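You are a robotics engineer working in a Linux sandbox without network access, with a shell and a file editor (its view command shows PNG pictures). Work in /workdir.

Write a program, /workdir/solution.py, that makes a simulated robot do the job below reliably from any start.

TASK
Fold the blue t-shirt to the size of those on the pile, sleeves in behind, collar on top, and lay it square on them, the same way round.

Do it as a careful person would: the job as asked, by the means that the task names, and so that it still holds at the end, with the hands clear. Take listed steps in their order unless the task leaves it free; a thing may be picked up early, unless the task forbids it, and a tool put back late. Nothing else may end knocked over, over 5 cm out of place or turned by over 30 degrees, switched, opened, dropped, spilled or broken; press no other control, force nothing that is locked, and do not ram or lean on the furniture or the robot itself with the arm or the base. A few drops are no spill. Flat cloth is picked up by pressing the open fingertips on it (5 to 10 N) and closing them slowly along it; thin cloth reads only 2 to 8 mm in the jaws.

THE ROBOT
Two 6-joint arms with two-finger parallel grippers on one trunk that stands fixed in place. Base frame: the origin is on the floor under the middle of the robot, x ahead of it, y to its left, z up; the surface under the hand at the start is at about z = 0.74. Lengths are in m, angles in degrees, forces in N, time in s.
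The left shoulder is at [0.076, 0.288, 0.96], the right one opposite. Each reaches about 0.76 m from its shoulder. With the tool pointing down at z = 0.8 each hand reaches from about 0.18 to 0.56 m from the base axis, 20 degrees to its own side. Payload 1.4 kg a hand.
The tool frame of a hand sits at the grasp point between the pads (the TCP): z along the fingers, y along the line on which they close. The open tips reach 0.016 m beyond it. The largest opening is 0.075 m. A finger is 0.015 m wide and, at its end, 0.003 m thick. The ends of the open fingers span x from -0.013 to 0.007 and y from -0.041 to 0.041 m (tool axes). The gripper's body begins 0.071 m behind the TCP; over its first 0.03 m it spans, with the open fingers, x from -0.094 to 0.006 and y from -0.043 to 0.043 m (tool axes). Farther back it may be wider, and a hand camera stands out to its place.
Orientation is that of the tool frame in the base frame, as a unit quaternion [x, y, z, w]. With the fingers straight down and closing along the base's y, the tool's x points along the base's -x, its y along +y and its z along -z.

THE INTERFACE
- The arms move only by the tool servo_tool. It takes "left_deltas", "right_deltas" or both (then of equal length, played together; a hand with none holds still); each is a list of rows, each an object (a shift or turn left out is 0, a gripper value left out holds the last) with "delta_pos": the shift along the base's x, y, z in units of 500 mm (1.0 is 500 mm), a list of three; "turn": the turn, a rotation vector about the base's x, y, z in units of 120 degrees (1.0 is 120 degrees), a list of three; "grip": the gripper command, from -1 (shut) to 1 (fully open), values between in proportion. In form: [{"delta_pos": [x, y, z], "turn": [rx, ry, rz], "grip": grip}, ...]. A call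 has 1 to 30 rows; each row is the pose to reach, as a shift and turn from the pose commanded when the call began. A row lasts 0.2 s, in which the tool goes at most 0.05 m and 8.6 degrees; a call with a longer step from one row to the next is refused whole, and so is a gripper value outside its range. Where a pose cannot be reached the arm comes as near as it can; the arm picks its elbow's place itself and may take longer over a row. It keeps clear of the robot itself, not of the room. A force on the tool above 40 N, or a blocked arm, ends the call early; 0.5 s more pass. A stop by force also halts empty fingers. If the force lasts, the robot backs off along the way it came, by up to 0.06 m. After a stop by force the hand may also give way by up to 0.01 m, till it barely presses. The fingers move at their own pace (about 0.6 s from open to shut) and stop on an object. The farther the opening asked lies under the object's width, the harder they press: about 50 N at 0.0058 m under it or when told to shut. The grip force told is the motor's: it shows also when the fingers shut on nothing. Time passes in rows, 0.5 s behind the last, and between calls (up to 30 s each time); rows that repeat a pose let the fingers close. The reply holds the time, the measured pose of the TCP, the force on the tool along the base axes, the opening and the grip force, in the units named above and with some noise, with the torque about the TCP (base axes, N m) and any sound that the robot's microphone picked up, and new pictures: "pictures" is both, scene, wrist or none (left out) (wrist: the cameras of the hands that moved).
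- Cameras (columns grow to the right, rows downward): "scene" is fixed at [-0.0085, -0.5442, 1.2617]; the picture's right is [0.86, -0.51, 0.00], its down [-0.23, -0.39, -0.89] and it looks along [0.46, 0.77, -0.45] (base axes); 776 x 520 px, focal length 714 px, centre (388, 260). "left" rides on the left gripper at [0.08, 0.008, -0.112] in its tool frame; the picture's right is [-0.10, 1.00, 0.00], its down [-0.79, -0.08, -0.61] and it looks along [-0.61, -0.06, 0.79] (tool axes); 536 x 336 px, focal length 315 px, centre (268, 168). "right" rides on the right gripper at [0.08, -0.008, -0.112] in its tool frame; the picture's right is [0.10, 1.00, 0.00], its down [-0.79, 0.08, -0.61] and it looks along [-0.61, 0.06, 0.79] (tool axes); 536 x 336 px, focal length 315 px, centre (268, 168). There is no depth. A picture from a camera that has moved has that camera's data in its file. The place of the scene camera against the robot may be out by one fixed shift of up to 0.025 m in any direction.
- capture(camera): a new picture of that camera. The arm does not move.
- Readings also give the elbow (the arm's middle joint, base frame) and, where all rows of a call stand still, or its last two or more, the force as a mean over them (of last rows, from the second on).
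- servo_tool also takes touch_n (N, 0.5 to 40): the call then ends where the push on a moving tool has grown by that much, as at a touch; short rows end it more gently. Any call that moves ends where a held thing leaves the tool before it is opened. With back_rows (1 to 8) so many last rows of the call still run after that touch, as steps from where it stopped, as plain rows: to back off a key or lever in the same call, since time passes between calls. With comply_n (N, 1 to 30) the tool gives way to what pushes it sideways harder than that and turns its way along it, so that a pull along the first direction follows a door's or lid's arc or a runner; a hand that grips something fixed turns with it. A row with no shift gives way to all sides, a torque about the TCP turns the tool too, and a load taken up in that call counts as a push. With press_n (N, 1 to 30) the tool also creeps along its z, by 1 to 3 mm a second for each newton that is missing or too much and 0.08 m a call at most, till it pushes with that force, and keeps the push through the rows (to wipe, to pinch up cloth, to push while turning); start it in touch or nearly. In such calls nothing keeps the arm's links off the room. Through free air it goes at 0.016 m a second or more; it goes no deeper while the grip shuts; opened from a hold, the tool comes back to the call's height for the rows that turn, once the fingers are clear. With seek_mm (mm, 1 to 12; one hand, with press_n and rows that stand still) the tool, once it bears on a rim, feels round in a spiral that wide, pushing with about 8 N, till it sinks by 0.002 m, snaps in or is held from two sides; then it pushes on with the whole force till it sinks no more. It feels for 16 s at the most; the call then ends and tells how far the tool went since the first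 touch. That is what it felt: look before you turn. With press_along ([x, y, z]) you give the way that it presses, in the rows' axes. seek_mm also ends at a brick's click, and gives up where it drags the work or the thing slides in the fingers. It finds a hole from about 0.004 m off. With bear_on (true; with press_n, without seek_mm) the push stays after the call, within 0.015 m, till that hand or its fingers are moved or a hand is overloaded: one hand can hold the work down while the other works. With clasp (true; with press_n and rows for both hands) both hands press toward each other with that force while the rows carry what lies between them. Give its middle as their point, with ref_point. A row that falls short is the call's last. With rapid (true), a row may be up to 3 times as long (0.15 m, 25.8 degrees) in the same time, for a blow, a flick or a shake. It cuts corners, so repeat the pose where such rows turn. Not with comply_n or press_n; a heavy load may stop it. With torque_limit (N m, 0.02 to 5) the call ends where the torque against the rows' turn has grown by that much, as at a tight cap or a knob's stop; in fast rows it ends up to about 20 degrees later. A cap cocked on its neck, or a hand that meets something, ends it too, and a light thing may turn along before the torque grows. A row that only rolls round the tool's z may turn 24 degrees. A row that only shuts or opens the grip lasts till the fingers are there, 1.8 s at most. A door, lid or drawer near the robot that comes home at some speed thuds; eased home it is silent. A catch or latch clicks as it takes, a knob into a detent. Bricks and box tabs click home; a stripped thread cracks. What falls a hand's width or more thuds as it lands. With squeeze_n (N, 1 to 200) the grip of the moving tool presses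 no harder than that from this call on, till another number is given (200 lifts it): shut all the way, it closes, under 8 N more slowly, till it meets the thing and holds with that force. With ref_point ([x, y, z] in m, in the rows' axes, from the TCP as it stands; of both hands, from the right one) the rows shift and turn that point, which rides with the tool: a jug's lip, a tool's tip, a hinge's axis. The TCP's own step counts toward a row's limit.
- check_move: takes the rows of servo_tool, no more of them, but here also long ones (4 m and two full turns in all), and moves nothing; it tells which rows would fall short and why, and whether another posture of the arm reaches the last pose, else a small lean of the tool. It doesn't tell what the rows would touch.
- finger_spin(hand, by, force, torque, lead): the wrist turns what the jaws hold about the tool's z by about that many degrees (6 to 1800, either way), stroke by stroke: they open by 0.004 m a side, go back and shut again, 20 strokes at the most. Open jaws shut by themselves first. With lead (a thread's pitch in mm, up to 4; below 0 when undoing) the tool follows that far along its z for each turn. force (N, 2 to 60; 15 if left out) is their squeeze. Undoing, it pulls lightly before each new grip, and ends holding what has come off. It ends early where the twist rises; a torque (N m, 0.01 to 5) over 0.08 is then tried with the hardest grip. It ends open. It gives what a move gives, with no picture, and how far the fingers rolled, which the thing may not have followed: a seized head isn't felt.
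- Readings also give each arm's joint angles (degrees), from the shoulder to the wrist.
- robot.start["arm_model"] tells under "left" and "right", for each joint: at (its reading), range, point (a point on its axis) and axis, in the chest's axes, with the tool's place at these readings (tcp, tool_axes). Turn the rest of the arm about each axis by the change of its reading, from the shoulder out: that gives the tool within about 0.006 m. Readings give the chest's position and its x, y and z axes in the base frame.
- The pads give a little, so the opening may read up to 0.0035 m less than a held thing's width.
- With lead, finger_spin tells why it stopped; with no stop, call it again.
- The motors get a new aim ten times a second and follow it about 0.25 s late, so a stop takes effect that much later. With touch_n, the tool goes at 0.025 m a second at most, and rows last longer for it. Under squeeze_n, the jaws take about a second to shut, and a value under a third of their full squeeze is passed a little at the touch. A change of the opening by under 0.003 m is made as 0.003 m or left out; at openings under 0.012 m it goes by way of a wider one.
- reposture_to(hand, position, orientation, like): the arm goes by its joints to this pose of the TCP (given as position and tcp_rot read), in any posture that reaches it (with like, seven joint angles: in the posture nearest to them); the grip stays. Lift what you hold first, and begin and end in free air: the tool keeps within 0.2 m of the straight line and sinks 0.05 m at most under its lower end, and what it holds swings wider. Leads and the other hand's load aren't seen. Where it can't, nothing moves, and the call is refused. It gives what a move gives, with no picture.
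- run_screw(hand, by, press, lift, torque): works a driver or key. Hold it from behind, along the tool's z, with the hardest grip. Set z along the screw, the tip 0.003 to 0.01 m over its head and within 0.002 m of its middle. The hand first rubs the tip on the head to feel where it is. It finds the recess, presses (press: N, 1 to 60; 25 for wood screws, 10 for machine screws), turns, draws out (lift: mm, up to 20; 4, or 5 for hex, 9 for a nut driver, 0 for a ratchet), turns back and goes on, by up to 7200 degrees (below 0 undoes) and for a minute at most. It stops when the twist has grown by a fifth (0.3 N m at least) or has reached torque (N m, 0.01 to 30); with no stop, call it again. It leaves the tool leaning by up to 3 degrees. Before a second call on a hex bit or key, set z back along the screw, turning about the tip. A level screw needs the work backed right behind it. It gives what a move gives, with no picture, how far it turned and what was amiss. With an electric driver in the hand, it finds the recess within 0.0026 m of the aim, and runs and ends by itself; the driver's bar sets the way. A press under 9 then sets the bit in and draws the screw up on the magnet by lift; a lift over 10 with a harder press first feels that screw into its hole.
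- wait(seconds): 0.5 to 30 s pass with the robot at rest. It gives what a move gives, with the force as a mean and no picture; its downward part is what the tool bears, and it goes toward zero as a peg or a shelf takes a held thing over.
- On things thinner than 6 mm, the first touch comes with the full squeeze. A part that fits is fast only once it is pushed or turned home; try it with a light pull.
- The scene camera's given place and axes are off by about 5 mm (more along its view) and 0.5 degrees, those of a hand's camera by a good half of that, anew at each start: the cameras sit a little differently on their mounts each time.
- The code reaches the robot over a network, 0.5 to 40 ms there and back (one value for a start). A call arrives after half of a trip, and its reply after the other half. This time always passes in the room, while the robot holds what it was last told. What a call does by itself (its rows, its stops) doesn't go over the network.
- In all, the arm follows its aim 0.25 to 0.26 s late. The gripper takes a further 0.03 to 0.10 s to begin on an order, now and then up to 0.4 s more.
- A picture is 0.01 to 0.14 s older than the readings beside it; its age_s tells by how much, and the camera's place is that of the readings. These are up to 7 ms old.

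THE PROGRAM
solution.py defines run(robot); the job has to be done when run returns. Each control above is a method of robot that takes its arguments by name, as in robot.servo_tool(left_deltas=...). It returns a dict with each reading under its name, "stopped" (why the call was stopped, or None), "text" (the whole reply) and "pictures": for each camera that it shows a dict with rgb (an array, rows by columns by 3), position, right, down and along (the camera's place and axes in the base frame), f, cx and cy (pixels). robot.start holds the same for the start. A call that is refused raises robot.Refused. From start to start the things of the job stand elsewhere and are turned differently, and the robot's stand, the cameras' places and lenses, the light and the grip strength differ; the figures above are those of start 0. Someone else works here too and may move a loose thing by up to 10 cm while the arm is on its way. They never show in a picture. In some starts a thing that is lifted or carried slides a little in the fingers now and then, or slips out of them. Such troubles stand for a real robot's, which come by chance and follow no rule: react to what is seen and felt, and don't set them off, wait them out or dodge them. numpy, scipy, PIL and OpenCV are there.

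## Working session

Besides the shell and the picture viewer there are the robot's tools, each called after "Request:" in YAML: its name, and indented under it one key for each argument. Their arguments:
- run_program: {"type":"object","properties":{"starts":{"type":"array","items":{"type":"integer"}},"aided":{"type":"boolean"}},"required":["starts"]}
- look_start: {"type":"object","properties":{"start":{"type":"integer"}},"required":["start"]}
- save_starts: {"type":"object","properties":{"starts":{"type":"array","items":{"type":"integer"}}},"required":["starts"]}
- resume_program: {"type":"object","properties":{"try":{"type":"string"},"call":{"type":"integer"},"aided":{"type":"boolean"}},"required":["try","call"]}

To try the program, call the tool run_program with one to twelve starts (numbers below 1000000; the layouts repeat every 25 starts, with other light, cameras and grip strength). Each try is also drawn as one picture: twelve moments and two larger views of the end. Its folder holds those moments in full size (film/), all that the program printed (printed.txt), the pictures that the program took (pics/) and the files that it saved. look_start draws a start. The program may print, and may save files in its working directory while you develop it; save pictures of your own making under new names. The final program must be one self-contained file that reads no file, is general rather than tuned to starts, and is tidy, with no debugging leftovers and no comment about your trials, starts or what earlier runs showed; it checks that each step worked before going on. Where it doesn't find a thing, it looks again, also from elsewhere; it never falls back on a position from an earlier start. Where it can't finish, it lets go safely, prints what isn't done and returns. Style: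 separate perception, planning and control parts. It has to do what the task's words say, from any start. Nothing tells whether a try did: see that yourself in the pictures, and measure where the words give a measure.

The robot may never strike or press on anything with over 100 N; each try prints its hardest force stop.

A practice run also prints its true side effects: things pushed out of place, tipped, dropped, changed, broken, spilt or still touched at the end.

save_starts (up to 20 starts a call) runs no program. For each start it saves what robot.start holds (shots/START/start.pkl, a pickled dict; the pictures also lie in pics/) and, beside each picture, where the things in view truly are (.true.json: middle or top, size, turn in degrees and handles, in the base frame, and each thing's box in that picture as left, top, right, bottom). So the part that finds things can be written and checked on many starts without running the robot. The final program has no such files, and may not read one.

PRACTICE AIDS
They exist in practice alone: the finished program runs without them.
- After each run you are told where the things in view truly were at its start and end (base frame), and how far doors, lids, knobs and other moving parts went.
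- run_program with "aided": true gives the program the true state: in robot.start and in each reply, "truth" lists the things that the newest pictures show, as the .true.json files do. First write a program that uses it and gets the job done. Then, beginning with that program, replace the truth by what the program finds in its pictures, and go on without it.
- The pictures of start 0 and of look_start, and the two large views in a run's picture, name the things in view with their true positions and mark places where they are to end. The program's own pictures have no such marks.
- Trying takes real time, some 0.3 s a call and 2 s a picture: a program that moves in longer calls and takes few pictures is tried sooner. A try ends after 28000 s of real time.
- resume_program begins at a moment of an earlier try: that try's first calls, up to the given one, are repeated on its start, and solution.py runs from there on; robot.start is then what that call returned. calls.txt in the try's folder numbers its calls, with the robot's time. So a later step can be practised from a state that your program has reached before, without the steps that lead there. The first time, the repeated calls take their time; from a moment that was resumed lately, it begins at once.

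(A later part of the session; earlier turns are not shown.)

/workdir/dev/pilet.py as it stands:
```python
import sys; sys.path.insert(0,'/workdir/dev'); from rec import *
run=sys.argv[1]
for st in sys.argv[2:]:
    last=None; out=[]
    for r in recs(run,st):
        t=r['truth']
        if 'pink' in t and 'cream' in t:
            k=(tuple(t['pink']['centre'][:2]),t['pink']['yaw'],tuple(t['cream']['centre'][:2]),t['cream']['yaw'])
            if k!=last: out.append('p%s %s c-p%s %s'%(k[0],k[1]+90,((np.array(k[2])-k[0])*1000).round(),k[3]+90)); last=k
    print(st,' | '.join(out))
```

Request:
run_program:
  starts: [213,214,215,204,203,207,200,209,201,222,216,220]
  aided: true

```text
start 213: the program ran to its end; ended at 177 s after 94 calls; force stops 0; side effects: tee pile was pushed out of place; picture: runs/034_start213/film.png
truly, at the start (base frame, m): blue t-shirt middle [0.505, 0.073, 0.742], its own corners (two of the hem, then the upper outer ends) [[0.252, 0.205, 0.742], [0.299, -0.125, 0.742], [0.654, -0.161, 0.743], [0.583, 0.339, 0.743]], the middle of its top edge [0.706, 0.101, 0.742], 100% lying open; folded pink t-shirt middle [0.427, -0.385, 0.771], turned -89.0 degrees; folded cream t-shirt middle [0.437, -0.381, 0.75], turned -91.0 degrees; leaf rest middle [0.425, 0.47, 0.746], turned -90.0 degrees; yellow beech leaf middle [0.467, 0.47, 0.753], turned -90.0 degrees
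truly, at the end (base frame, m): blue t-shirt middle [0.308, -0.153, 0.794], its own corners (two of the hem, then the upper outer ends) [[0.401, -0.125, 0.783], [0.375, -0.128, 0.783], [0.309, -0.119, 0.782], [0.343, -0.205, 0.791]], the middle of its top edge [0.419, -0.118, 0.783], 27% lying open; folded pink t-shirt middle [0.33, -0.148, 0.771], turned -72.0 degrees; folded cream t-shirt middle [0.342, -0.143, 0.75], turned -73.0 degrees
Not done: the pile is not back in its place

start 214: the program ran to its end; ended at 206 s after 104 calls; force stops 0; side effects: none; picture: runs/034_start214/film.png
truly, at the start (base frame, m): blue t-shirt middle [0.524, 0.033, 0.742], its own corners (two of the hem, then the upper outer ends) [[0.298, 0.207, 0.742], [0.287, -0.126, 0.742], [0.63, -0.223, 0.743], [0.647, 0.281, 0.743]], the middle of its top edge [0.727, 0.026, 0.742], 100% lying open; folded pink t-shirt middle [0.427, -0.385, 0.771], turned -89.0 degrees; folded cream t-shirt middle [0.437, -0.381, 0.75], turned -91.0 degrees; red oak leaf middle [0.382, 0.47, 0.753], turned -90.0 degrees; green salal leaf middle [0.297, 0.47, 0.753], turned -90.0 degrees; leaf rest middle [0.425, 0.47, 0.746], turned -90.0 degrees; yellow beech leaf middle [0.467, 0.47, 0.753], turned -90.0 degrees; press lid middle [0.552, 0.47, 0.758], turned -90.0 degrees
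truly, at the end (base frame, m): blue t-shirt middle [0.396, -0.383, 0.797], its own corners (two of the hem, then the upper outer ends) [[0.471, -0.389, 0.787], [0.484, -0.37, 0.783], [0.416, -0.35, 0.782], [0.377, -0.427, 0.806]], the middle of its top edge [0.512, -0.381, 0.783], 26% lying open; folded pink t-shirt middle [0.402, -0.374, 0.771], turned -90.0 degrees; green salal leaf middle [0.297, 0.47, 0.753], turned -90.0 degrees; folded cream t-shirt middle [0.415, -0.351, 0.75], turned -82.0 degrees; red oak leaf middle [0.382, 0.47, 0.753], turned -90.0 degrees; leaf rest middle [0.425, 0.47, 0.746], turned -90.0 degrees
Done: the t-shirt lies folded on the pile.

start 215: the program ran to its end; ended at 199 s after 89 calls; force stops 1, the hardest at 40 N; side effects: none; picture: runs/034_start215/film.png
truly, at the start (base frame, m): blue t-shirt middle [0.445, -0.135, 0.742], its own corners (two of the hem, then the upper outer ends) [[0.186, -0.016, 0.742], [0.25, -0.343, 0.742], [0.607, -0.36, 0.743], [0.508, 0.135, 0.743]], the middle of its top edge [0.644, -0.095, 0.742], 100% lying open; red oak leaf middle [0.282, 0.32, 0.753], turned -90.0 degrees; leaf rest middle [0.325, 0.32, 0.746], turned -90.0 degrees; green salal leaf middle [0.197, 0.32, 0.753], turned -90.0 degrees; yellow beech leaf middle [0.367, 0.32, 0.753], turned -90.0 degrees; folded pink t-shirt middle [0.327, -0.535, 0.771], turned -89.0 degrees; folded cream t-shirt middle [0.337, -0.531, 0.75], turned -91.0 degrees; press lid middle [0.452, 0.32, 0.758], turned -90.0 degrees
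truly, at the end (base frame, m): blue t-shirt middle [0.325, -0.546, 0.797], its own corners (two of the hem, then the upper outer ends) [[0.419, -0.531, 0.783], [0.405, -0.53, 0.783], [0.33, -0.52, 0.783], [0.338, -0.592, 0.8]], the middle of its top edge [0.435, -0.549, 0.784], 26% lying open; red oak leaf middle [0.282, 0.32, 0.753], turned -90.0 degrees; green salal leaf middle [0.197, 0.32, 0.753], turned -90.0 degrees; leaf rest middle [0.325, 0.32, 0.746], turned -90.0 degrees; yellow beech leaf middle [0.367, 0.32, 0.753], turned -90.0 degrees; press lid middle [0.452, 0.32, 0.758], turned -90.0 degrees; folded pink t-shirt middle [0.342, -0.523, 0.771], turned -86.0 degrees; folded cream t-shirt middle [0.356, -0.492, 0.75], turned -76.0 degrees; press base middle [0.332, 0.53, 0.769], turned -90.0 degrees; wing nut middle [0.447, 0.485, 0.75], turned -90.0 degrees; leaf press leaflet middle [0.631, 0.53, 0.873], turned -90.0 degrees
Done: the t-shirt lies folded on the pile.

start 204: the program ran to its end; ended at 157 s after 71 calls; force stops 0; side effects: none; picture: runs/034_start204/film.png
truly, at the start (base frame, m): blue t-shirt middle [0.426, 0.023, 0.742], its own corners (two of the hem, then the upper outer ends) [[0.194, 0.189, 0.742], [0.195, -0.144, 0.742], [0.541, -0.229, 0.743], [0.54, 0.276, 0.743]], the middle of its top edge [0.629, 0.023, 0.742], 100% lying open; folded pink t-shirt middle [0.327, -0.435, 0.771], turned -89.0 degrees; folded cream t-shirt middle [0.337, -0.431, 0.75], turned -91.0 degrees; red oak leaf middle [0.282, 0.42, 0.753], turned -90.0 degrees; green salal leaf middle [0.197, 0.42, 0.753], turned -90.0 degrees; leaf rest middle [0.325, 0.42, 0.746], turned -90.0 degrees; yellow beech leaf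 middle [0.367, 0.42, 0.753], turned -90.0 degrees
truly, at the end (base frame, m): blue t-shirt middle [0.33, -0.427, 0.798], its own corners (two of the hem, then the upper outer ends) [[0.424, -0.425, 0.787], [0.417, -0.426, 0.783], [0.33, -0.407, 0.782], [0.323, -0.466, 0.806]], the middle of its top edge [0.443, -0.422, 0.787], 24% lying open; folded pink t-shirt middle [0.339, -0.419, 0.771], turned -87.0 degrees; red oak leaf middle [0.282, 0.42, 0.753], turned -90.0 degrees; green salal leaf middle [0.197, 0.42, 0.753], turned -90.0 degrees; leaf rest middle [0.325, 0.42, 0.746], turned -90.0 degrees; folded cream t-shirt middle [0.349, -0.406, 0.75], turned -84.0 degrees; yellow beech leaf middle [0.367, 0.42, 0.753], turned -90.0 degrees; press lid middle [0.452, 0.42, 0.758], turned -90.0 degrees; press base middle [0.332, 0.63, 0.769], turned -90.0 degrees; wing nut middle [0.447, 0.585, 0.75], turned -90.0 degrees
Done: the t-shirt lies folded on the pile.

start 203: the program ran to its end; ended at 172 s after 80 calls; force stops 1, the hardest at 40 N; side effects: none; picture: runs/034_start203/film.png
truly, at the start (base frame, m): blue t-shirt middle [0.513, 0.104, 0.742], its own corners (two of the hem, then the upper outer ends) [[0.233, 0.159, 0.742], [0.371, -0.144, 0.742], [0.722, -0.078, 0.743], [0.512, 0.381, 0.743]], the middle of its top edge [0.697, 0.188, 0.742], 100% lying open; folded pink t-shirt middle [0.377, -0.335, 0.771], turned -89.0 degrees; leaf rest middle [0.375, 0.52, 0.746], turned -90.0 degrees; yellow beech leaf middle [0.417, 0.52, 0.753], turned -90.0 degrees; folded cream t-shirt middle [0.387, -0.331, 0.75], turned -91.0 degrees; press lid middle [0.502, 0.52, 0.758], turned -90.0 degrees
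truly, at the end (base frame, m): blue t-shirt middle [0.372, -0.352, 0.794], its own corners (two of the hem, then the upper outer ends) [[0.472, -0.331, 0.783], [0.448, -0.345, 0.783], [0.388, -0.312, 0.783], [0.385, -0.403, 0.798]], the middle of its top edge [0.49, -0.346, 0.783], 28% lying open; folded pink t-shirt middle [0.385, -0.337, 0.771], turned -90.0 degrees; folded cream t-shirt middle [0.398, -0.327, 0.75], turned -88.0 degrees
Done: the t-shirt lies folded on the pile.

start 207: the program ran to its end; ended at 160 s after 71 calls; force stops 0; side effects: none; picture: runs/034_start207/film.png
truly, at the start (base frame, m): blue t-shirt middle [0.431, -0.103, 0.742], its own corners (two of the hem, then the upper outer ends) [[0.182, 0.036, 0.742], [0.22, -0.295, 0.742], [0.574, -0.341, 0.743], [0.516, 0.16, 0.743]], the middle of its top edge [0.633, -0.08, 0.742], 100% lying open; folded pink t-shirt middle [0.377, -0.485, 0.771], turned -89.0 degrees; folded cream t-shirt middle [0.387, -0.481, 0.75], turned -91.0 degrees; green salal leaf middle [0.247, 0.37, 0.753], turned -90.0 degrees; red oak leaf middle [0.332, 0.37, 0.753], turned -90.0 degrees; leaf rest middle [0.375, 0.37, 0.746], turned -90.0 degrees; yellow beech leaf middle [0.417, 0.37, 0.753], turned -90.0 degrees; press lid middle [0.502, 0.37, 0.758], turned -90.0 degrees
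truly, at the end (base frame, m): blue t-shirt middle [0.376, -0.478, 0.794], its own corners (two of the hem, then the upper outer ends) [[0.475, -0.469, 0.783], [0.456, -0.468, 0.783], [0.398, -0.444, 0.782], [0.383, -0.539, 0.797]], the middle of its top edge [0.491, -0.467, 0.787], 26% lying open; green salal leaf middle [0.247, 0.37, 0.753], turned -90.0 degrees; red oak leaf middle [0.332, 0.37, 0.753], turned -90.0 degrees; leaf rest middle [0.375, 0.37, 0.746], turned -90.0 degrees; folded pink t-shirt middle [0.39, -0.48, 0.771], turned -90.0 degrees; folded cream t-shirt middle [0.4, -0.48, 0.75], turned -90.0 degrees
Done: the t-shirt lies folded on the pile.

start 200: the program ran to its end; ended at 161 s after 71 calls; force stops 0; side effects: none; picture: runs/034_start200/film.png
truly, at the start (base frame, m): blue t-shirt middle [0.448, -0.034, 0.742], its own corners (two of the hem, then the upper outer ends) [[0.205, 0.116, 0.742], [0.229, -0.216, 0.742], [0.581, -0.277, 0.743], [0.545, 0.226, 0.743]], the middle of its top edge [0.65, -0.019, 0.742], 100% lying open; folded pink t-shirt middle [0.327, -0.485, 0.771], turned -89.0 degrees; folded cream t-shirt middle [0.337, -0.481, 0.75], turned -91.0 degrees; red oak leaf middle [0.282, 0.37, 0.753], turned -90.0 degrees; yellow beech leaf middle [0.367, 0.37, 0.753], turned -90.0 degrees; leaf rest middle [0.325, 0.37, 0.746], turned -90.0 degrees; press lid middle [0.452, 0.37, 0.758], turned -90.0 degrees; green salal leaf middle [0.197, 0.37, 0.753], turned -90.0 degrees
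truly, at the end (base frame, m): blue t-shirt middle [0.355, -0.512, 0.794], its own corners (two of the hem, then the upper outer ends) [[0.442, -0.477, 0.783], [0.439, -0.493, 0.783], [0.369, -0.463, 0.782], [0.372, -0.557, 0.798]], the middle of its top edge [0.469, -0.487, 0.783], 28% lying open; red oak leaf middle [0.282, 0.37, 0.753], turned -90.0 degrees; green salal leaf middle [0.197, 0.37, 0.753], turned -90.0 degrees; leaf rest middle [0.325, 0.37, 0.746], turned -90.0 degrees; yellow beech leaf middle [0.367, 0.37, 0.753], turned -90.0 degrees; folded cream t-shirt middle [0.368, -0.449, 0.75], turned -70.0 degrees; folded pink t-shirt middle [0.365, -0.482, 0.771], turned -77.0 degrees; press lid middle [0.452, 0.37, 0.758], turned -90.0 degrees
Not done: the pile is not back in its place

start 209: the program ran to its end; ended at 162 s after 74 calls; force stops 0; side effects: none; picture: runs/034_start209/film.png
truly, at the start (base frame, m): blue t-shirt middle [0.457, 0.112, 0.742], its own corners (two of the hem, then the upper outer ends) [[0.218, 0.268, 0.742], [0.233, -0.064, 0.742], [0.583, -0.134, 0.743], [0.56, 0.37, 0.743]], the middle of its top edge [0.66, 0.122, 0.742], 100% lying open; yellow beech leaf middle [0.417, 0.52, 0.753], turned -90.0 degrees; leaf rest middle [0.374, 0.52, 0.746], turned -90.0 degrees; press lid middle [0.502, 0.52, 0.758], turned -90.0 degrees; folded pink t-shirt middle [0.377, -0.335, 0.771], turned -89.0 degrees; folded cream t-shirt middle [0.387, -0.33, 0.75], turned -91.0 degrees
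truly, at the end (base frame, m): blue t-shirt middle [0.379, -0.325, 0.797], its own corners (two of the hem, then the upper outer ends) [[0.468, -0.308, 0.783], [0.453, -0.292, 0.783], [0.397, -0.28, 0.782], [0.384, -0.371, 0.799]], the middle of its top edge [0.494, -0.325, 0.785], 26% lying open; folded pink t-shirt middle [0.392, -0.317, 0.771], turned -87.0 degrees; folded cream t-shirt middle [0.404, -0.306, 0.75], turned -85.0 degrees
Not done: the collar does not show in the middle on top

start 201: the program ran to its end; ended at 174 s after 78 calls; force stops 1, the hardest at 40 N; side effects: none; picture: runs/034_start201/film.png
truly, at the start (base frame, m): blue t-shirt middle [0.505, 0.049, 0.742], its own corners (two of the hem, then the upper outer ends) [[0.247, 0.17, 0.742], [0.308, -0.157, 0.742], [0.665, -0.177, 0.743], [0.571, 0.318, 0.743]], the middle of its top edge [0.704, 0.087, 0.742], 100% lying open; folded pink t-shirt middle [0.377, -0.385, 0.771], turned -89.0 degrees; folded cream t-shirt middle [0.387, -0.381, 0.75], turned -91.0 degrees; red oak leaf middle [0.332, 0.47, 0.753], turned -90.0 degrees; green salal leaf middle [0.247, 0.47, 0.753], turned -90.0 degrees; leaf rest middle [0.375, 0.47, 0.746], turned -90.0 degrees; yellow beech leaf middle [0.417, 0.47, 0.753], turned -90.0 degrees; press lid middle [0.502, 0.47, 0.758], turned -90.0 degrees
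truly, at the end (base frame, m): blue t-shirt middle [0.363, -0.381, 0.794], its own corners (two of the hem, then the upper outer ends) [[0.462, -0.364, 0.783], [0.445, -0.391, 0.783], [0.369, -0.367, 0.782], [0.371, -0.429, 0.795]], the middle of its top edge [0.477, -0.374, 0.785], 28% lying open; folded pink t-shirt middle [0.381, -0.399, 0.771], turned -92.0 degrees; folded cream t-shirt middle [0.397, -0.362, 0.75], turned -83.0 degrees; green salal leaf middle [0.247, 0.47, 0.753], turned -90.0 degrees; red oak leaf middle [0.332, 0.47, 0.753], turned -90.0 degrees; leaf rest middle [0.375, 0.47, 0.746], turned -90.0 degrees; yellow beech leaf middle [0.417, 0.47, 0.753], turned -90.0 degrees; press lid middle [0.502, 0.47, 0.758], turned -90.0 degrees; press base middle [0.382, 0.68, 0.769], turned -90.0 degrees
Not done: the collar does not show in the middle on top; the folded t-shirt does not match the pile's edges

start 222: the program ran to its end; ended at 161 s after 72 calls; force stops 0; side effects: none; picture: runs/034_start222/film.png
truly, at the start (base frame, m): blue t-shirt middle [0.441, -0.043, 0.742], its own corners (two of the hem, then the upper outer ends) [[0.189, 0.09, 0.742], [0.235, -0.24, 0.742], [0.589, -0.277, 0.743], [0.517, 0.221, 0.742]], the middle of its top edge [0.642, -0.015, 0.742], 100% lying open; folded pink t-shirt middle [0.377, -0.435, 0.771], turned -89.0 degrees; folded cream t-shirt middle [0.387, -0.431, 0.75], turned -91.0 degrees; red oak leaf middle [0.332, 0.42, 0.753], turned -90.0 degrees; leaf rest middle [0.375, 0.42, 0.746], turned -90.0 degrees; yellow beech leaf middle [0.417, 0.42, 0.753], turned -90.0 degrees
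truly, at the end (base frame, m): blue t-shirt middle [0.38, -0.443, 0.796], its own corners (two of the hem, then the upper outer ends) [[0.472, -0.434, 0.784], [0.449, -0.407, 0.783], [0.401, -0.399, 0.783], [0.403, -0.489, 0.791]], the middle of its top edge [0.497, -0.451, 0.783], 27% lying open; folded pink t-shirt middle [0.393, -0.437, 0.771], turned -89.0 degrees; folded cream t-shirt middle [0.405, -0.438, 0.75], turned -90.0 degrees
Done: the t-shirt lies folded on the pile.

start 216: the program ran to its end; ended at 187 s after 88 calls; force stops 1, the hardest at 40 N; side effects: tee pile was pushed out of place; picture: runs/034_start216/film.png
truly, at the start (base frame, m): blue t-shirt middle [0.44, 0.1, 0.742], its own corners (two of the hem, then the upper outer ends) [[0.166, 0.181, 0.742], [0.276, -0.133, 0.742], [0.631, -0.1, 0.743], [0.465, 0.376, 0.743]], the middle of its top edge [0.631, 0.167, 0.742], 100% lying open; folded pink t-shirt middle [0.327, -0.335, 0.771], turned -89.0 degrees; folded cream t-shirt middle [0.337, -0.331, 0.75], turned -91.0 degrees; yellow beech leaf middle [0.367, 0.52, 0.753], turned -90.0 degrees; leaf rest middle [0.324, 0.52, 0.746], turned -90.0 degrees; press lid middle [0.452, 0.52, 0.758], turned -90.0 degrees
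truly, at the end (base frame, m): blue t-shirt middle [0.291, -0.295, 0.794], its own corners (two of the hem, then the upper outer ends) [[0.38, -0.29, 0.789], [0.381, -0.301, 0.783], [0.31, -0.252, 0.783], [0.306, -0.351, 0.791]], the middle of its top edge [0.409, -0.295, 0.785], 28% lying open; folded pink t-shirt middle [0.308, -0.28, 0.771], turned -91.0 degrees; folded cream t-shirt middle [0.332, -0.246, 0.75], turned -83.0 degrees
Done: the t-shirt lies folded on the pile.

start 220: the program ran to its end; ended at 155 s after 71 calls; force stops 0; side effects: none; picture: runs/034_start220/film.png
truly, at the start (base frame, m): blue t-shirt middle [0.415, -0.062, 0.742], its own corners (two of the hem, then the upper outer ends) [[0.182, 0.102, 0.742], [0.185, -0.231, 0.742], [0.532, -0.313, 0.743], [0.527, 0.192, 0.743]], the middle of its top edge [0.618, -0.06, 0.742], 100% lying open; folded pink t-shirt middle [0.327, -0.485, 0.771], turned -89.0 degrees; folded cream t-shirt middle [0.337, -0.481, 0.75], turned -91.0 degrees; red oak leaf middle [0.282, 0.37, 0.753], turned -90.0 degrees; green salal leaf middle [0.197, 0.37, 0.753], turned -90.0 degrees; leaf rest middle [0.325, 0.37, 0.746], turned -90.0 degrees; yellow beech leaf middle [0.367, 0.37, 0.753], turned -90.0 degrees; press lid middle [0.452, 0.37, 0.758], turned -90.0 degrees
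truly, at the end (base frame, m): blue t-shirt middle [0.287, -0.474, 0.793], its own corners (two of the hem, then the upper outer ends) [[0.379, -0.477, 0.783], [0.379, -0.492, 0.783], [0.306, -0.443, 0.782], [0.292, -0.529, 0.791]], the middle of its top edge [0.402, -0.483, 0.785], 27% lying open; red oak leaf middle [0.282, 0.37, 0.753], turned -90.0 degrees; green salal leaf middle [0.197, 0.37, 0.753], turned -90.0 degrees; leaf rest middle [0.325, 0.37, 0.746], turned -90.0 degrees; folded pink t-shirt middle [0.308, -0.484, 0.771], turned -88.0 degrees; folded cream t-shirt middle [0.316, -0.484, 0.75], turned -90.0 degrees
Not done: the folded t-shirt does not match the pile's edges
```

```bash
cd /workdir; for s in 213 215 216 200 201; do echo == $s; grep -E -A1 "return_pile.push|PACKET" runs/034_start$s/log.txt | grep -E "return_pile.push|PACKET|>>" | grep -v "push.fly" | cut -c1-170; done; python dev/pilet.py 034 213 214 215 204 203 207 200 209 201 222 216 220
```

```text
== 213
#48 t=142 return_pile.push | r [259. -17. 82.] e[0. 0. 0.] 0.3d Fz 0.5 gap 0.0749 0N
  >> right hand out of reach, approached as far as the arm can: row 2 (row 2: the arm would meet the robot's body; short by 0.022 m and 0.0 degrees)
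#49 t=143 return_pile.push | r [259. -17. 82.] e[0. 0. 0.] 0.3d Fz 0.6 gap 0.0749 0N
  >> right hand out of reach, approached as far as the arm can: row 1 (row 1: the arm would meet the robot's body; short by 0.026 m and 0.0 degrees)
#50 t=144 return_pile.push | r [259. -17. 82.] e[-0. -0. 1.] 0.3d Fz 0.6 gap 0.0749 0N
  >> right hand out of reach, approached as far as the arm can: row 1 (row 1: the arm would meet the robot's body; short by 0.009 m and 0.0 degrees)
#51 t=144 return_pile.push | r [259. -17. 82.] e[0. 0. 0.] 0.3d Fz 0.8 gap 0.0749 0N
  >> right hand out of reach, approached as far as the arm can: row 1 (row 1: the arm would meet the robot's body; short by 0.019 m and 0.0 degrees)
#52 t=145 return_pile.push | r [259. -17. 82.] e[0. 0. 0.] 0.3d Fz 1.1 gap 0.0749 0N
  >> right hand out of reach, approached as far as the arm can: row 1 (row 1: the arm would meet the robot's body; short by 0.03 m and 0.0 degrees)
#53 t=147 return_pile.push | r [250. 2. 227.] e[ 2. -3. -5.] 0.8d Fz -2.5 gap 0.0749 0N
PACKET [18] (0.3173 -0.1432 13.9) true [0.33, -0.148, 0.771]
#56 t=153 return_pile.push | r [249. -9. 85.] e[ 0. -0. 3.] 0.7d Fz -0.2 gap 0.0749 0N
  >> right hand out of reach, approached as far as the arm can: row 2 (row 2: the arm would meet the robot's body; short by 0.022 m and 0.0 degrees)
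#57 t=153 return_pile.push | r [249. -9. 85.] e[ 0. -0. 2.] 0.7d Fz 0.9 gap 0.0749 0N
  >> right hand out of reach, approached as far as the arm can: row 1 (row 1: the arm would meet the robot's body; short by 0.027 m and 0.0 degrees)
#58 t=154 return_pile.push | r [249. -9. 85.] e[ 0. -0. 3.] 0.7d Fz 1.4 gap 0.0749 0N
  >> right hand out of reach, approached as far as the arm can: row 1 (row 1: the arm would meet the robot's body; short by 0.009 m and 0.0 degrees)
#59 t=155 return_pile.push | r [249. -9. 85.] e[ 0. -0. 1.] 0.7d Fz 0.5 gap 0.0749 0N
  >> right hand out of reach, approached as far as the arm can: row 1 (row 1: the arm would meet the robot's body; short by 0.02 m and 0.0 degrees)
#60 t=156 return_pile.push | r [249. -9. 85.] e[ 0. -0. 3.] 0.7d Fz 0.7 gap 0.0749 0N
  >> right hand out of reach, approached as far as the arm can: row 1 (row 1: the arm would meet the robot's body; short by 0.028 m and 0.0 degrees)
#61 t=156 return_pile.push | r [249. -9. 85.] e[ 0. -0. 3.] 0.7d Fz -0.3 gap 0.0749 0N
  >> right hand out of reach, approached as far as the arm can: row 1 (row 1: the arm would meet the robot's body; short by 0.038 m and 0.0 degrees)
#62 t=158 return_pile.push | r [236. 11. 228.] e[-0. -2. -4.] 1.3d Fz -3.0 gap 0.0749 0N
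PACKET [19] (0.3173 -0.1432 13.9) true [0.33, -0.148, 0.771]
#65 t=164 return_pile.push | r [247. -8. 85.] e[ 0. -0. 2.] 0.6d Fz 0.3 gap 0.0749 0N
  >> right hand out of reach, approached as far as the arm can: row 2 (row 2: the arm would meet the robot's body; short by 0.023 m and 0.0 degrees)
#66 t=164 return_pile.push | r [247. -8. 85.] e[ 0. -0. 2.] 0.6d Fz 0.8 gap 0.0749 0N
  >> right hand out of reach, approached as far as the arm can: row 1 (row 1: the arm would meet the robot's body; short by 0.027 m and 0.0 degrees)
#67 t=165 return_pile.push | r [247. -8. 85.] e[-0. -0. 2.] 0.6d Fz 0.5 gap 0.0749 0N
  >> right hand out of reach, approached as far as the arm can: row 1 (row 1: the arm would meet the robot's body; short by 0.009 m and 0.0 degrees)
#68 t=166 return_pile.push | r [247. -8. 85.] e[ 0. -0. 2.] 0.6d Fz 0.9 gap 0.0749 0N
  >> right hand out of reach, approached as far as the arm can: row 1 (row 1: the arm would meet the robot's body; short by 0.019 m and 0.0 degrees)
#69 t=167 return_pile.push | r [247. -8. 85.] e[ 0. -0. 2.] 0.6d Fz 1.7 gap 0.0749 0N
  >> right hand out of reach, approached as far as the arm can: row 1 (row 1: the arm would meet the robot's body; short by 0.029 m and 0.0 degrees)
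#70 t=167 return_pile.push | r [247. -8. 85.] e[ 0. -0. 1.] 0.6d Fz 0.2 gap 0.0749 0N
  >> right hand out of reach, approached as far as the arm can: row 1 (row 1: the arm would meet the robot's body; short by 0.04 m and 0.0 degrees)
#71 t=169 return_pile.push | r [237. 12. 227.] e[ 1. -1. -7.] 0.9d Fz -3.4 gap 0.0749 0N
PACKET [20] (0.3173 -0.1432 13.9) true [0.33, -0.148, 0.771]
== 215
#48 t=146 return_pile.push | r [339. -25. 32.] e[-1. 1. 2.] 0.5d Fz 2.0 gap 0.0745 0N
#49 t=147 return_pile.push | r [339. -25. 16.] e[-2. 1. 1.] 0.3d Fz -0.4 gap 0.0745 0N
#50 t=153 return_pile.push | r [ 332. -405. 21.] e[0. 0. 0.] 0.0d Fz 0.2 gap 0.0745 0N
  >> stopped in row 28 (right hand): the force on the tool passed its limit at 40 N (the readings are from after the stop); the commanded pose is now the measured one
#51 t=155 return_pile.push | r [ 331. -379. 167.] e[-2. 1. -4.] 0.4d Fz -1.9 gap 0.0745 0N
PACKET [18] None true [0.355, -0.502, 0.771]
PACKET [19] (0.3319 -0.1471 23.1) true [0.355, -0.502, 0.771]
#55 t=163 return_pile.push | r [343. 17. 34.] e[1. 1. 4.] 0.4d Fz 1.1 gap 0.0745 0N
#56 t=164 return_pile.push | r [341. 17. 17.] e[-0. 1. 2.] 0.4d Fz -0.1 gap 0.0745 0N
#57 t=171 return_pile.push | r [ 335. -404. 18.] e[10. 6. 3.] 2.0d Fz 2.8 gap 0.0745 0N
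#58 t=172 return_pile.push | r [ 327. -435. 19.] e[4. 3. 4.] 0.7d Fz 2.8 gap 0.0745 0N
#59 t=174 return_pile.push | r [ 321. -412. 162.] e[-3. 1. -3.] 0.6d Fz -2.1 gap 0.0745 0N
PACKET [20] (0.3475 -0.5702 -1.7) true [0.359, -0.543, 0.771]
#62 t=183 return_pile.push | r [ 433. -702. 32.] e[1. 0. 2.] 0.5d Fz 0.7 gap 0.0745 0N
#63 t=185 return_pile.push | r [ 431. -702. 13.] e[-1. 0. 1.] 0.3d Fz 0.8 gap 0.0745 0N
#64 t=188 return_pile.push | r [ 327. -631. 6.] e[-0. 4. -6.] 0.8d Fz -0.5 gap 0.0745 0N
#65 t=190 return_pile.push | r [ 341. -656. 157.] e[ 0. 1. -5.] 0.2d Fz -2.3 gap 0.0745 0N
PACKET [21] (0.3325 -0.5452 -1.7) true [0.342, -0.523, 0.771]
== 216
#47 t=155 return_pile.push | r [373. 12. 31.] e[-1. -1. 1.] 0.3d Fz 0.3 gap 0.0747 0N
#48 t=156 return_pile.push | r [374. 12. 17.] e[ 1. -1. 2.] 0.4d Fz 2.2 gap 0.0747 0N
#49 t=160 return_pile.push | r [ 348. -181. 24.] e[0. 0. 0.] 0.0d Fz -0.8 gap 0.0747 0N
  >> stopped in row 19 (right hand): the force on the tool passed its limit at 40 N (the readings are from after the stop); the commanded pose is now the measured one
#50 t=162 return_pile.push | r [ 352. -160. 171.] e[-1. -4. -3.] 0.8d Fz -2.3 gap 0.0747 0N
PACKET [18] (0.3075 -0.2901 -1.1) true [0.308, -0.28, 0.771]
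#53 t=167 return_pile.push | r [ 242. -140. 83.] e[ 0. -0. 2.] 0.3d Fz 1.1 gap 0.0747 0N
  >> right hand out of reach, approached as far as the arm can: row 2 (row 2: the arm would meet the robot's body; short by 0.021 m and 0.0 degrees)
#54 t=168 return_pile.push | r [ 242. -140. 83.] e[ 0. -0. 2.] 0.3d Fz 2.2 gap 0.0747 0N
  >> right hand out of reach, approached as far as the arm can: row 1 (row 1: the arm would meet the robot's body; short by 0.026 m and 0.0 degrees)
#55 t=168 return_pile.push | r [ 242. -140. 83.] e[ 0. -0. 2.] 0.3d Fz 1.4 gap 0.0747 0N
  >> right hand out of reach, approached as far as the arm can: row 1 (row 1: the arm would meet the robot's body; short by 0.009 m and 0.0 degrees)
#56 t=169 return_pile.push | r [ 242. -140. 83.] e[ 0. -0. 3.] 0.3d Fz 1.2 gap 0.0747 0N
  >> right hand out of reach, approached as far as the arm can: row 1 (row 1: the arm would meet the robot's body; short by 0.018 m and 0.0 degrees)
#57 t=170 return_pile.push | r [ 242. -140. 83.] e[ 0. -0. 2.] 0.3d Fz -0.1 gap 0.0747 0N
  >> right hand out of reach, approached as far as the arm can: row 1 (row 1: the arm would meet the robot's body; short by 0.028 m and 0.0 degrees)
#58 t=171 return_pile.push | r [ 242. -140. 83.] e[ 0. -0. 3.] 0.3d Fz 1.0 gap 0.0747 0N
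  >> right hand out of reach, approached as far as the arm can: row 1 (row 1: the arm would meet the robot's body; short by 0.037 m and 0.0 degrees)
#59 t=172 return_pile.push | r [ 231. -119. 228.] e[-1. -1. -3.] 0.8d Fz -4.6 gap 0.0747 0N
PACKET [19] (0.3025 -0.2947 1.9) true [0.308, -0.28, 0.771]
#62 t=178 return_pile.push | r [ 220. -148. 101.] e[0. 0. 3.] 0.6d Fz 2.0 gap 0.0747 0N
  >> right hand out of reach, approached as far as the arm can: row 1 (row 1: the arm would meet the robot's body; short by 0.008 m and 0.0 degrees)
#63 t=178 return_pile.push | r [ 220. -148. 101.] e[0. 0. 3.] 0.5d Fz 1.4 gap 0.0747 0N
  >> right hand out of reach, approached as far as the arm can: row 1 (row 1: the arm would meet the robot's body; short by 0.038 m and 0.0 degrees)
#64 t=179 return_pile.push | r [ 209. -133. 107.] e[ 0. -1. -0.] 0.5d Fz -0.7 gap 0.0747 0N
  >> right hand out of reach, approached as far as the arm can: row 1 (row 1: the arm would meet the robot's body; short by 0.006 m and 0.0 degrees)
#65 t=180 return_pile.push | r [ 206. -128. 244.] e[-1. -2. -4.] 0.9d Fz -3.7 gap 0.0747 0N
PACKET [20] (0.3025 -0.2947 1.9) true [0.308, -0.28, 0.771]
== 200
#47 t=145 return_pile.push | r [358. 15. 35.] e[0. 0. 5.] 0.5d Fz 1.4 gap 0.0751 0N
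#48 t=146 return_pile.push | r [358. 15. 18.] e[0. 0. 3.] 0.4d Fz 1.3 gap 0.0751 0N
#49 t=153 return_pile.push | r [ 332. -384. 21.] e[9. 4. 6.] 1.4d Fz 6.2 gap 0.0748 0N
#50 t=155 return_pile.push | r [ 322. -361. 163.] e[-3. 2. -2.] 0.4d Fz -3.3 gap 0.0751 0N
PACKET [18] (0.3674 -0.5139 8.6) true [0.365, -0.482, 0.771]
== 201
#47 t=149 return_pile.push | r [326. 2. 34.] e[1. 1. 4.] 0.9d Fz 2.0 gap 0.0749 0N
#48 t=150 return_pile.push | r [325. 1. 18.] e[0. 1. 3.] 0.6d Fz 1.4 gap 0.0749 0N
#49 t=155 return_pile.push | r [ 381. -263. 24.] e[0. 0. 0.] 0.0d Fz 1.2 gap 0.0749 0N
  >> stopped in row 22 (right hand): the force on the tool passed its limit at 40 N (the readings are from after the stop); the commanded pose is now the measured one
#50 t=157 return_pile.push | r [ 377. -239. 171.] e[-0. -0. -3.] 0.5d Fz -2.4 gap 0.0749 0N
PACKET [18] (0.3675 -0.3394 4.7) true [0.375, -0.359, 0.771]
#53 t=163 return_pile.push | r [ 359. -198. 33.] e[2. 2. 3.] 0.7d Fz 1.1 gap 0.0749 0N
#54 t=164 return_pile.push | r [ 357. -199. 17.] e[1. 1. 2.] 0.6d Fz 0.4 gap 0.0749 0N
#55 t=166 return_pile.push | r [ 376. -283. 18.] e[6. 9. 3.] 1.9d Fz 3.0 gap 0.0749 0N
#56 t=168 return_pile.push | r [ 366. -267. 160.] e[-2. -0. -5.] 0.5d Fz -2.7 gap 0.0749 0N
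PACKET [19] (0.3675 -0.3800 0.1) true [0.381, -0.399, 0.771]
213 p(0.427, -0.385) 1.0 c-p[10.  4.] -1.0 | p(0.33, -0.148) 18.0 c-p[12.  5.] 17.0
214 p(0.427, -0.385) 1.0 c-p[10.  4.] -1.0 | p(0.331, -0.147) 16.0 c-p[12.  6.] 16.0 | p(0.402, -0.374) 0.0 c-p[13. 23.] 8.0
215 p(0.327, -0.535) 1.0 c-p[10.  4.] -1.0 | p(0.334, -0.184) 18.0 c-p[   3. -347.] -1.0 | p(0.334, -0.184) 18.0 c-p[9. 2.] 17.0 | p(0.355, -0.502) 0.0 c-p[ 4. 47.] 13.0 | p(0.359, -0.543) 2.0 c-p[ 2. 44.] 15.0 | p(0.342, -0.523) 4.0 c-p[14. 31.] 14.0
204 p(0.327, -0.435) 1.0 c-p[10.  4.] -1.0 | p(0.345, -0.147) 17.0 c-p[8. 4.] 16.0 | p(0.339, -0.419) 3.0 c-p[10. 13.] 6.0
203 p(0.377, -0.335) 1.0 c-p[10.  4.] -1.0 | p(0.344, -0.141) 17.0 c-p[11.  5.] 17.0 | p(0.384, -0.324) 4.0 c-p[12. 15.] 7.0 | p(0.385, -0.337) 0.0 c-p[13. 10.] 2.0
207 p(0.377, -0.485) 1.0 c-p[10.  4.] -1.0 | p(0.334, -0.156) 17.0 c-p[10.  5.] 17.0 | p(0.39, -0.48) 0.0 c-p[10.  0.] 0.0
200 p(0.327, -0.485) 1.0 c-p[10.  4.] -1.0 | p(0.345, -0.143) 16.0 c-p[7. 3.] 16.0 | p(0.365, -0.482) 13.0 c-p[ 3. 33.] 20.0
209 p(0.377, -0.335) 1.0 c-p[10.  5.] -1.0 | p(0.326, -0.15) 17.0 c-p[11.  6.] 17.0 | p(0.392, -0.317) 3.0 c-p[12. 11.] 5.0
201 p(0.377, -0.385) 1.0 c-p[10.  4.] -1.0 | p(0.342, -0.146) 16.0 c-p[  45. -235.] -1.0 | p(0.342, -0.146) 16.0 c-p[11.  6.] 16.0 | p(0.375, -0.359) 2.0 c-p[14. 38.] 11.0 | p(0.381, -0.399) -2.0 c-p[16. 37.] 7.0
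222 p(0.377, -0.435) 1.0 c-p[10.  4.] -1.0 | p(0.332, -0.144) 17.0 c-p[10.  6.] 17.0 | p(0.393, -0.437) 1.0 c-p[12. -1.] 0.0
216 p(0.327, -0.335) 1.0 c-p[10.  4.] -1.0 | p(0.344, -0.145) 17.0 c-p[7. 2.] 15.0 | p(0.308, -0.28) -1.0 c-p[24. 34.] 7.0
220 p(0.327, -0.485) 1.0 c-p[10.  4.] -1.0 | p(0.347, -0.142) 17.0 c-p[8. 5.] 17.0 | p(0.308, -0.484) 2.0 c-p[8. 0.] 0.0
```

```bash
cd /workdir && python dev/fin.py 034 213 214 215 204 203 207 200 209 201 222 216 220
```

```text
213 NL NR FL FR [[-106, 94], [-132, -73], [99, 81], [89, -78]] neck [94.  1.] top 0.826 over [-21.5  14.5   4.5  -4.5] pile err [-4. -1.] -1.1
214 NL NR FL FR [[-106, 88], [-81, -75], [122, 62], [114, -70]] neck [111.   7.] top 0.837 over [ 5.5  2.5 -4.5 -1.5] pile err [-2. -3.] 1.7
215 NL NR FL FR [[-105, 87], [-113, -73], [94, 82], [94, -86]] neck [98. -9.] top 0.84 over [-15.5  -0.5   1.5  -7.5] pile err [-3.  1.] -0.9
204 NL NR FL FR [[-99, 83], [-106, -68], [100, 81], [120, -53]] neck [105.   1.] top 0.831 over [ -6.5  -3.5  -4.5 -13.5] pile err [-3.  2.] -0.4
203 NL NR FL FR [[-101, 85], [-99, -98], [99, 78], [106, -80]] neck [104.  -1.] top 0.828 over [-9.5 -0.5 -4.5  7.5] pile err [-3. -3.] 0.6
207 NL NR FL FR [[-111, 88], [-108, -76], [97, 93], [94, -75]] neck [101.  12.] top 0.836 over [-12.5  -0.5   1.5  -7.5] pile err [-3. -4.] 0.5
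200 NL NR FL FR [[-107, 80], [-105, -104], [92, 77], [101, -91]] neck [102. -11.] top 0.827 over [-12.5  -0.5  -7.5  19.5] pile err [-3. -0.] 0.9
209 NL NR FL FR [[-114, 76], [-109, -68], [92, 82], [101, -88]] neck [102.  -8.] top 0.838 over [-15.5   2.5 -13.5   1.5] pile err [-6.  0.] -0.4
201 NL NR FL FR [[-113, 108], [-103, -65], [95, 113], [83, -74]] neck [98. 32.] top 0.83 over [-18.5   2.5  28.5 -16.5] pile err [0. 1.] 0.7
222 NL NR FL FR [[-112, 77], [-112, -68], [92, 79], [91, -104]] neck [103. -16.] top 0.838 over [-12.5  -0.5 -13.5   1.5] pile err [-3.  0.] -0.5
216 NL NR FL FR [[-105, 84], [-98, -95], [97, 80], [93, -104]] neck [104.  -7.] top 0.832 over [-12.5   2.5  -7.5  10.5] pile err [-4. -3.] -0.1
220 NL NR FL FR [[-101, 111], [-125, -59], [103, 78], [73, -92]] neck [94. -1.] top 0.826 over [-12.5  11.5  25.5  -1.5] pile err [-2. -0.] -0.4
```

View /workdir/v/a.png

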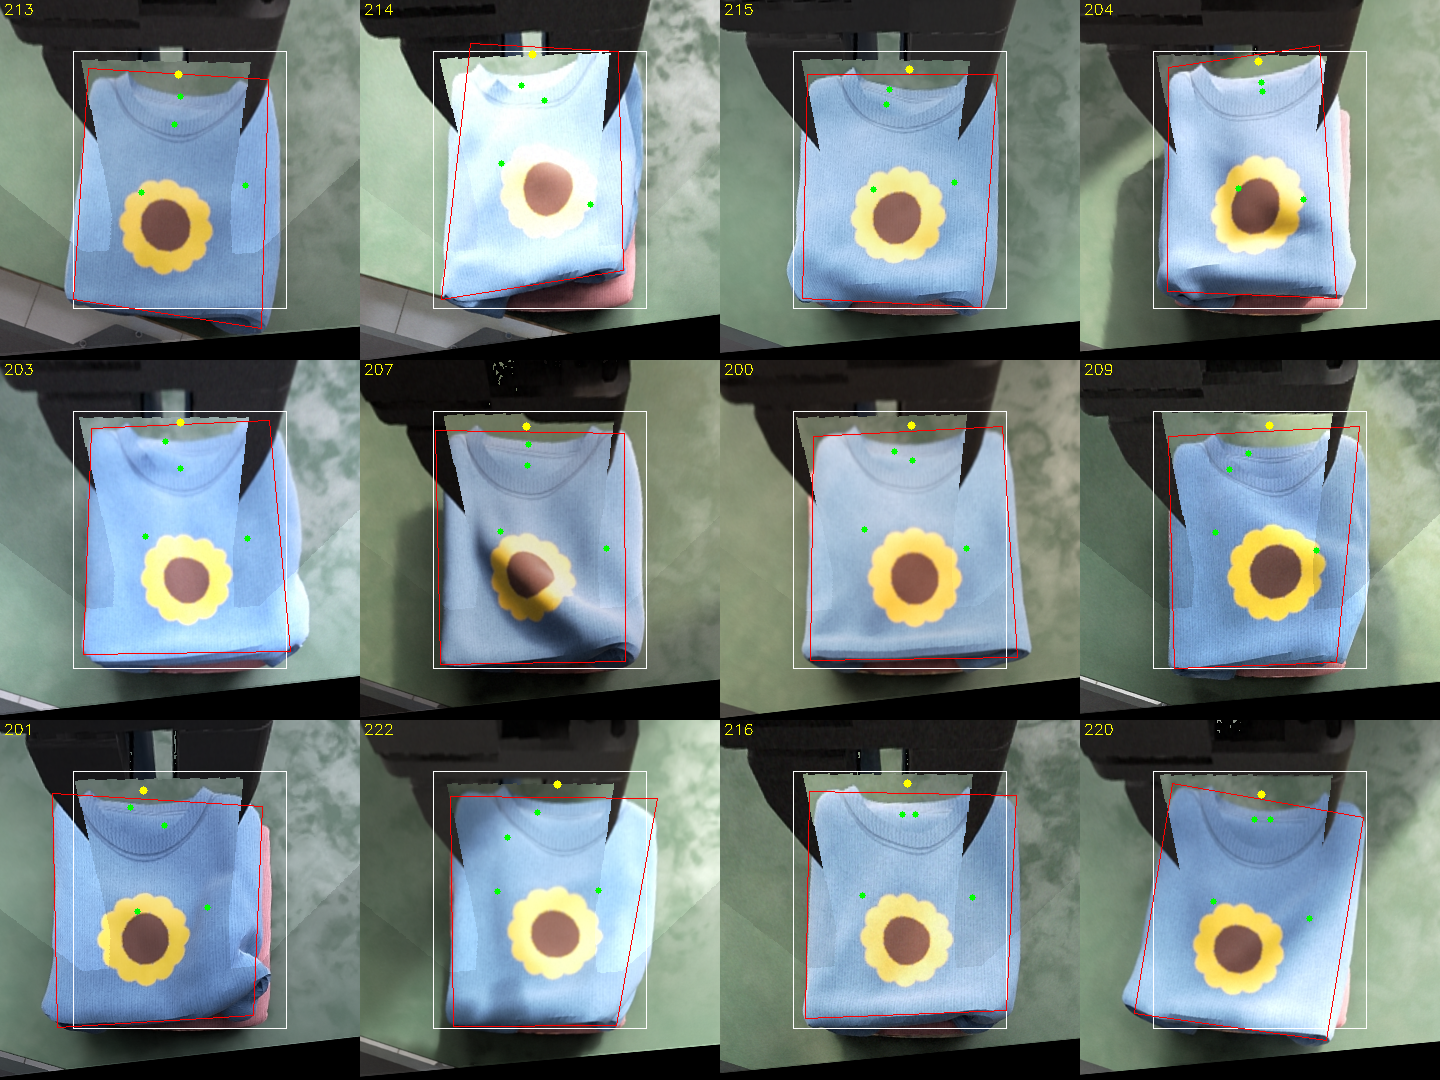

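```bash
cd /workdir && ls; ls dev; for r in $(ls runs | cut -c1-3 | sort -u); do d=$(ls -d runs/${r}_* | head -1); echo "$r $(ls -d runs/${r}_* | sed 's/.*start//' | tr '\n' ' ') :: $(wc -l < $d/solution.py) $(grep -E '^def |^    def ' $d/solution.py | sed 's/.*def //; s/(.*//' | tail -n 7 | tr '\n' ' ')"; done | cut -c1-220
```

```text
build.sh
dev
log.txt
pics
runs
shots
solution.py
src
start0
v
bundle.py
c1.py
chk.py
col.py
colp.py
common.py
e1.py
e10.py
e11.py
e12.py
e13.py
e14.py
e15.py
e16.py
e2.py
e3.py
e4.py
e5.py
e6.py
e7.py
e8.py
e9.py
ed.py
fake.py
fin.py
half.py
kin.py
lib0.py
lib1.py
models.py
models2.py
mont.py
p1.py
p2.py
p3.py
p4.py
pilet.py
pk.py
pose6.py
q1.py
q2.py
q3.py
q4.py
q5.py
r1.py
r2.py
r3.py
r4.py
rec.py
src_027
src_029
src_033
sum.sh
t1.py
t2.py
top.py
views.py
x_cal.py
zoom.py
002 1  ::  
004 14  :: 83 pose show rows go sync truth run 
005 29 4  :: 90 sync truth G run tcp both path 
006 4  :: 96 truth check G run tcp both path 
007 28 3 53  :: 107 check G uv tcp run both seq 
008 103 128 153 178 28 3 53 78  :: 190 truth check play press ridge plan run 
009 128 153 178 203 228 3 53 78  :: 277 plan one cross plan1 plan2 pinch run 
010 128 153 178 203 228 3 53 78  :: 281 plan one cross plan2 plan3 pinch run 
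011 106 131 31 56 6 81  :: 199 check play press fill run rec both 
012 6  :: 215 ridge pair pitch_for plan1 plan2 plan3 run 
013 106 131 156 31 56 81  :: 215 ridge pair pitch_for plan1 plan2 plan3 run 
014 106 131 156 181 206 231 256 281 306 31 56 81  :: 190 open truth ridge pair pitch_for plan1 run 
015 106 131 156 181 206 231 256 281 306 31 56 81  :: 190 open truth ridge pair pitch_for plan1 run 
016 6  :: 160 check pressed pinch open truth run ok 
017 106 131 156 31 56 81  :: 254 plan1 plough plan2 slide plan_turn plan3 run 
018 128 153 178 203 228 3 53 78  :: 260 ridge planF cross planR spine one run 
019 53  :: 205 plough slide viewpoint cross ridge planF run 
020 128 153 178 3 53 78  :: 236 viewpoint stance cross planH ridge planF run 
021 128 153 178 203 228 3 53 78  :: 256 stance cross planH ridge planF one run 
022 128 14 15 153 178 53  :: 225 viewpoint things run one ridge pile main 
023 128 14 15 153 178 53 6 7  :: 281 ridge planF one places push pile main 
026 1011 1012 1034 13 14 15 4 53  :: 888 log note call view fit locate run 
027 1012 1034 13 15 4 53  :: 902 log note call view fit locate run 
028 1012 53  :: 1121 call view fit locate find_collar overhang run 
029 1012 53  :: 1123 call view fit locate find_collar overhang run 
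030 53  :: 1076 fold_onto_pile faults return_pile fold_shirt run run show 
031 1012 1034 13 14 15 4 53 7  :: 1144 call view fit locate find_collar overhang run 
032 13 14 15 3 4 9  :: 1177 fit locate find_collar overhang run shirt_truth experiment 
033 1012 1034 13 14 15 4 53 7  :: 1171 call view fit locate find_collar overhang run 
034 200 201 203 204 207 209 213 214 215 216 220 222  :: 1195 view fit locate find_collar overhang search run bash: runs/002_start1/solution.py: No such file or directory
grep: runs/002_start1/solution.py: No such file or directory
```

```bash
cd /workdir && for f in dev/e{5,6,7,8,9,10,11,12,13,14,15,16}.py; do echo "== $f: $(grep -E '#|"""' $f | head -n 6 | cut -c1-150 | tr '\n' ';')"; done; sed -n '/^def plan1/,/^def run/p' runs/017_start31/solution.py | cut -c1-220 | head -90
```

```text
== dev/e5.py: 
== dev/e6.py: 
== dev/e7.py:     # face-down shirt: c = own corners; hem L, hem R, sleeve R, sleeve L;
== dev/e8.py: 
== dev/e9.py: 
== dev/e10.py: 
== dev/e11.py:     # face-down frame: u toward the collar, n toward the unfolded (near) side;
== dev/e12.py: 
== dev/e13.py: 
== dev/e14.py: 
== dev/e15.py: 
== dev/e16.py: 
def plan1(hem,th,V):
    u=heading(th); v=left_of(u); c=hem+0.21*u-0.092*v
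    off=20; yr=th+off; yl=th
    tl=pitch_for('left',c-0.18*u,yl); tr=pitch_for('right',c+0.18*u,yr)
    A=-90; hf=0.182; y=0; X=0.57; dh=0.04; x0=0.2; h0=0.27
    k0=[*c,th,0,0,0.18,yl,*tl,yr,*tr]
    k0b=list(k0); k0b[3]=0.05
    k1=[0.42,-0.05,-50,0.18,0.03,hf,-50,15,0,-50+off,22,-10]
    K=lambda x,h,d,tl,tr:[x,y,A,h,d,hf,A,tl,0,A+off,tr,0]
    top=K(x0,h0+0.02,dh,20,30)
    return [k0,k0b,k1,top],[top,K(x0+0.01,h0,dh,18,28),K(x0+0.12,h0-0.055,dh,12,22),K(x0+0.21,0.16,dh*0.7,5,8),K(X,0.022,0,-10,-10)]
def plough(r,d,track,opening=0.02):
    now={h:r.cmd[h] for h in d}
    r.open(d,opening)
    at=lambda s,z:{h:(np.array([*(t[:2]+s*d[h]),TABLE+z]),R) for h,(t,R) in now.items()}
    outs=[at(*a) for a in track]
    r.go(*outs,step=0.012,tag='plough'); r.go(lifted(outs[-1],0.06),tag='away')
def plan2(c,neck,V):
    # face-down frame: u toward the collar, n toward the unfolded (near) side
    d=neck-c[0]; A=bearing(d)-np.degrees(np.arctan2(0.1665,0.434)); u=heading(A); n=-left_of(u); o=c[0]-0.1665*n
    log('frame',o,A)
    f0=o+V['fh']*n; f1=o+0.42*u+V['fs']*n; e=(f1-f0)/np.linalg.norm(f1-f0); m=-left_of(e)
    a=c[0]+V['ua']*u-V['ia']*n; b=c[3]-V['ub']*u-V['ib']*n
    ea=V['op2']/2 if V['yl']==-90 else 0.007
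    keys=[]; pull=V['pull']
    for ph,hs,pl,tl in[(0,1,0,0),(25,1,0.1,0),(30,1,1,0),(60,0.9,1,0),(90,0.8,1,-5),(120,0.75,1,-10),(150,0.75,1,-15),(180,0,1,-20)]:
        k=[]
        for p,eat,yaw in((a,ea,A+90+V['yl']),(b,V['op2']/2,A+180+V['yr'])):
            D=(p-f0)@m; foot=p-D*m; rad=D-eat
            s=D-(D+rad-0.017)*(1-np.cos(np.radians(ph)))/2
            h=rad*np.sin(np.radians(ph))*hs+0.02*ph/180+(0.005 if 0<ph<180 else 0)
            t=np.array([tl,0.])
            if yaw==A+90: t=np.array([tl+30*max(0,1-ph/90),0.])
            k+=[*(foot+s*m+pl*pull*np.array([-1,0])),h,yaw,*t]
        keys.append(k)
    return keys,-m
def slide(r,path,force,tag='slide'):
    path=ease(path); want={h:force for h in path[0]}
    g=path[0]
    r.go(lifted(g,0.08),opening=0.0,tag='above')
    down=line(r.cmd,lifted(g,0.02),0.03)+line(lifted(g,0.02),g,0.007)+line(g,r.pressed(g,want),0.007)
    r.send(down+[down[-1]]*2,None,'press')
    rows=[r.pressed(p,want) for p in path]
    out=[];cur=r.cmd
    for p in rows: out+=line(cur,p,0.045,8); cur=p
    for i in range(0,len(out),30): r.send(out[i:i+30]+([out[-1]]*2 if len(out)-i<=28 else []),None,tag)
    up=line(r.cmd,path[-1],0.015)+line(path[-1],lifted(path[-1],0.06),0.03)
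    r.send(up,None,'up')
def plan_turn(o,A,V):
    u=heading(A); a,b=V['ta'],V['tb']; mid=o+u*(a+b)/2; half=(b-a)/2
    f=lambda k:{'left':pose(k[:2]-half*heading(k[2]),0.008,k[2]+135,k[3:5]),'right':pose(k[:2]+half*heading(k[2]),0.008,k[2]+180,k[5:7])}
    end=np.array([0.64-(a+b)/2,0.0])
    return [f(np.array([*mid,A,0,0,0,0]))]+sweep(f,[[*mid,A,0,0,0,0],[*end,-180,25,-15,0,0]],0.015,3)
def plan3(o,neck,V):
    u=(neck-o)/np.linalg.norm(neck-o); A=bearing(-u); n=left_of(-u); op=V['op3']
    p=neck-V['in3']*u; up=(p-o)@u; ui=up-op/2; land=V['land']
    ell=(ui-land)/2; w=V['w3']; pull=V['pull3']
    log('plan3',o,A,up,ell)
    keys=[]
    for ph,hs,pl,tl,pt in[(0,1,0,0,30),(20,1,0.1,0,30),(60,1,0.7,5,30),(90,0.92,1,5,30),(120,0.8,1,0,30),(150,0.7,1,-5,30),(180,0,1,-10,30)]:
        s=up-(up-land)*(1-np.cos(np.radians(ph)))/2+pl*pull
        h=ell*np.sin(np.radians(ph))*hs+V['h3']*ph/180
        c=o+s*u
        keys.append([*(c+w*n),h,A-90,*(-pt*n-tl*u),*(c-w*n),h,A+90,*(pt*n-tl*u)])
    return keys,-u
BASE=dict(fh=0.08,fs=0.098,ua=0.03,ia=0.022,ub=0.022,ib=0.034,op2=0.045,yl=-90,yr=0,pull=0.05,ta=0.06,tb=0.40,ft=4,in3=0.035,op3=0.05,land=0.045,w3=0.072,pull3=0.0,h3=0.028)
VAR={31:{},56:dict(yl=0,ia=0.011,ua=0.035),81:dict(op2=0.055,ia=0.025,ib=0.04,op3=0.06,in3=0.04),106:dict(yl=0,ia=0.011,ua=0.04,op2=0.055,ib=0.04,ft=2.5),131:dict(ia=0.012,op2=0.05,pull3=0.04,yr=-20),156:dict(pull=0.0,ft
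def run(robot):
```

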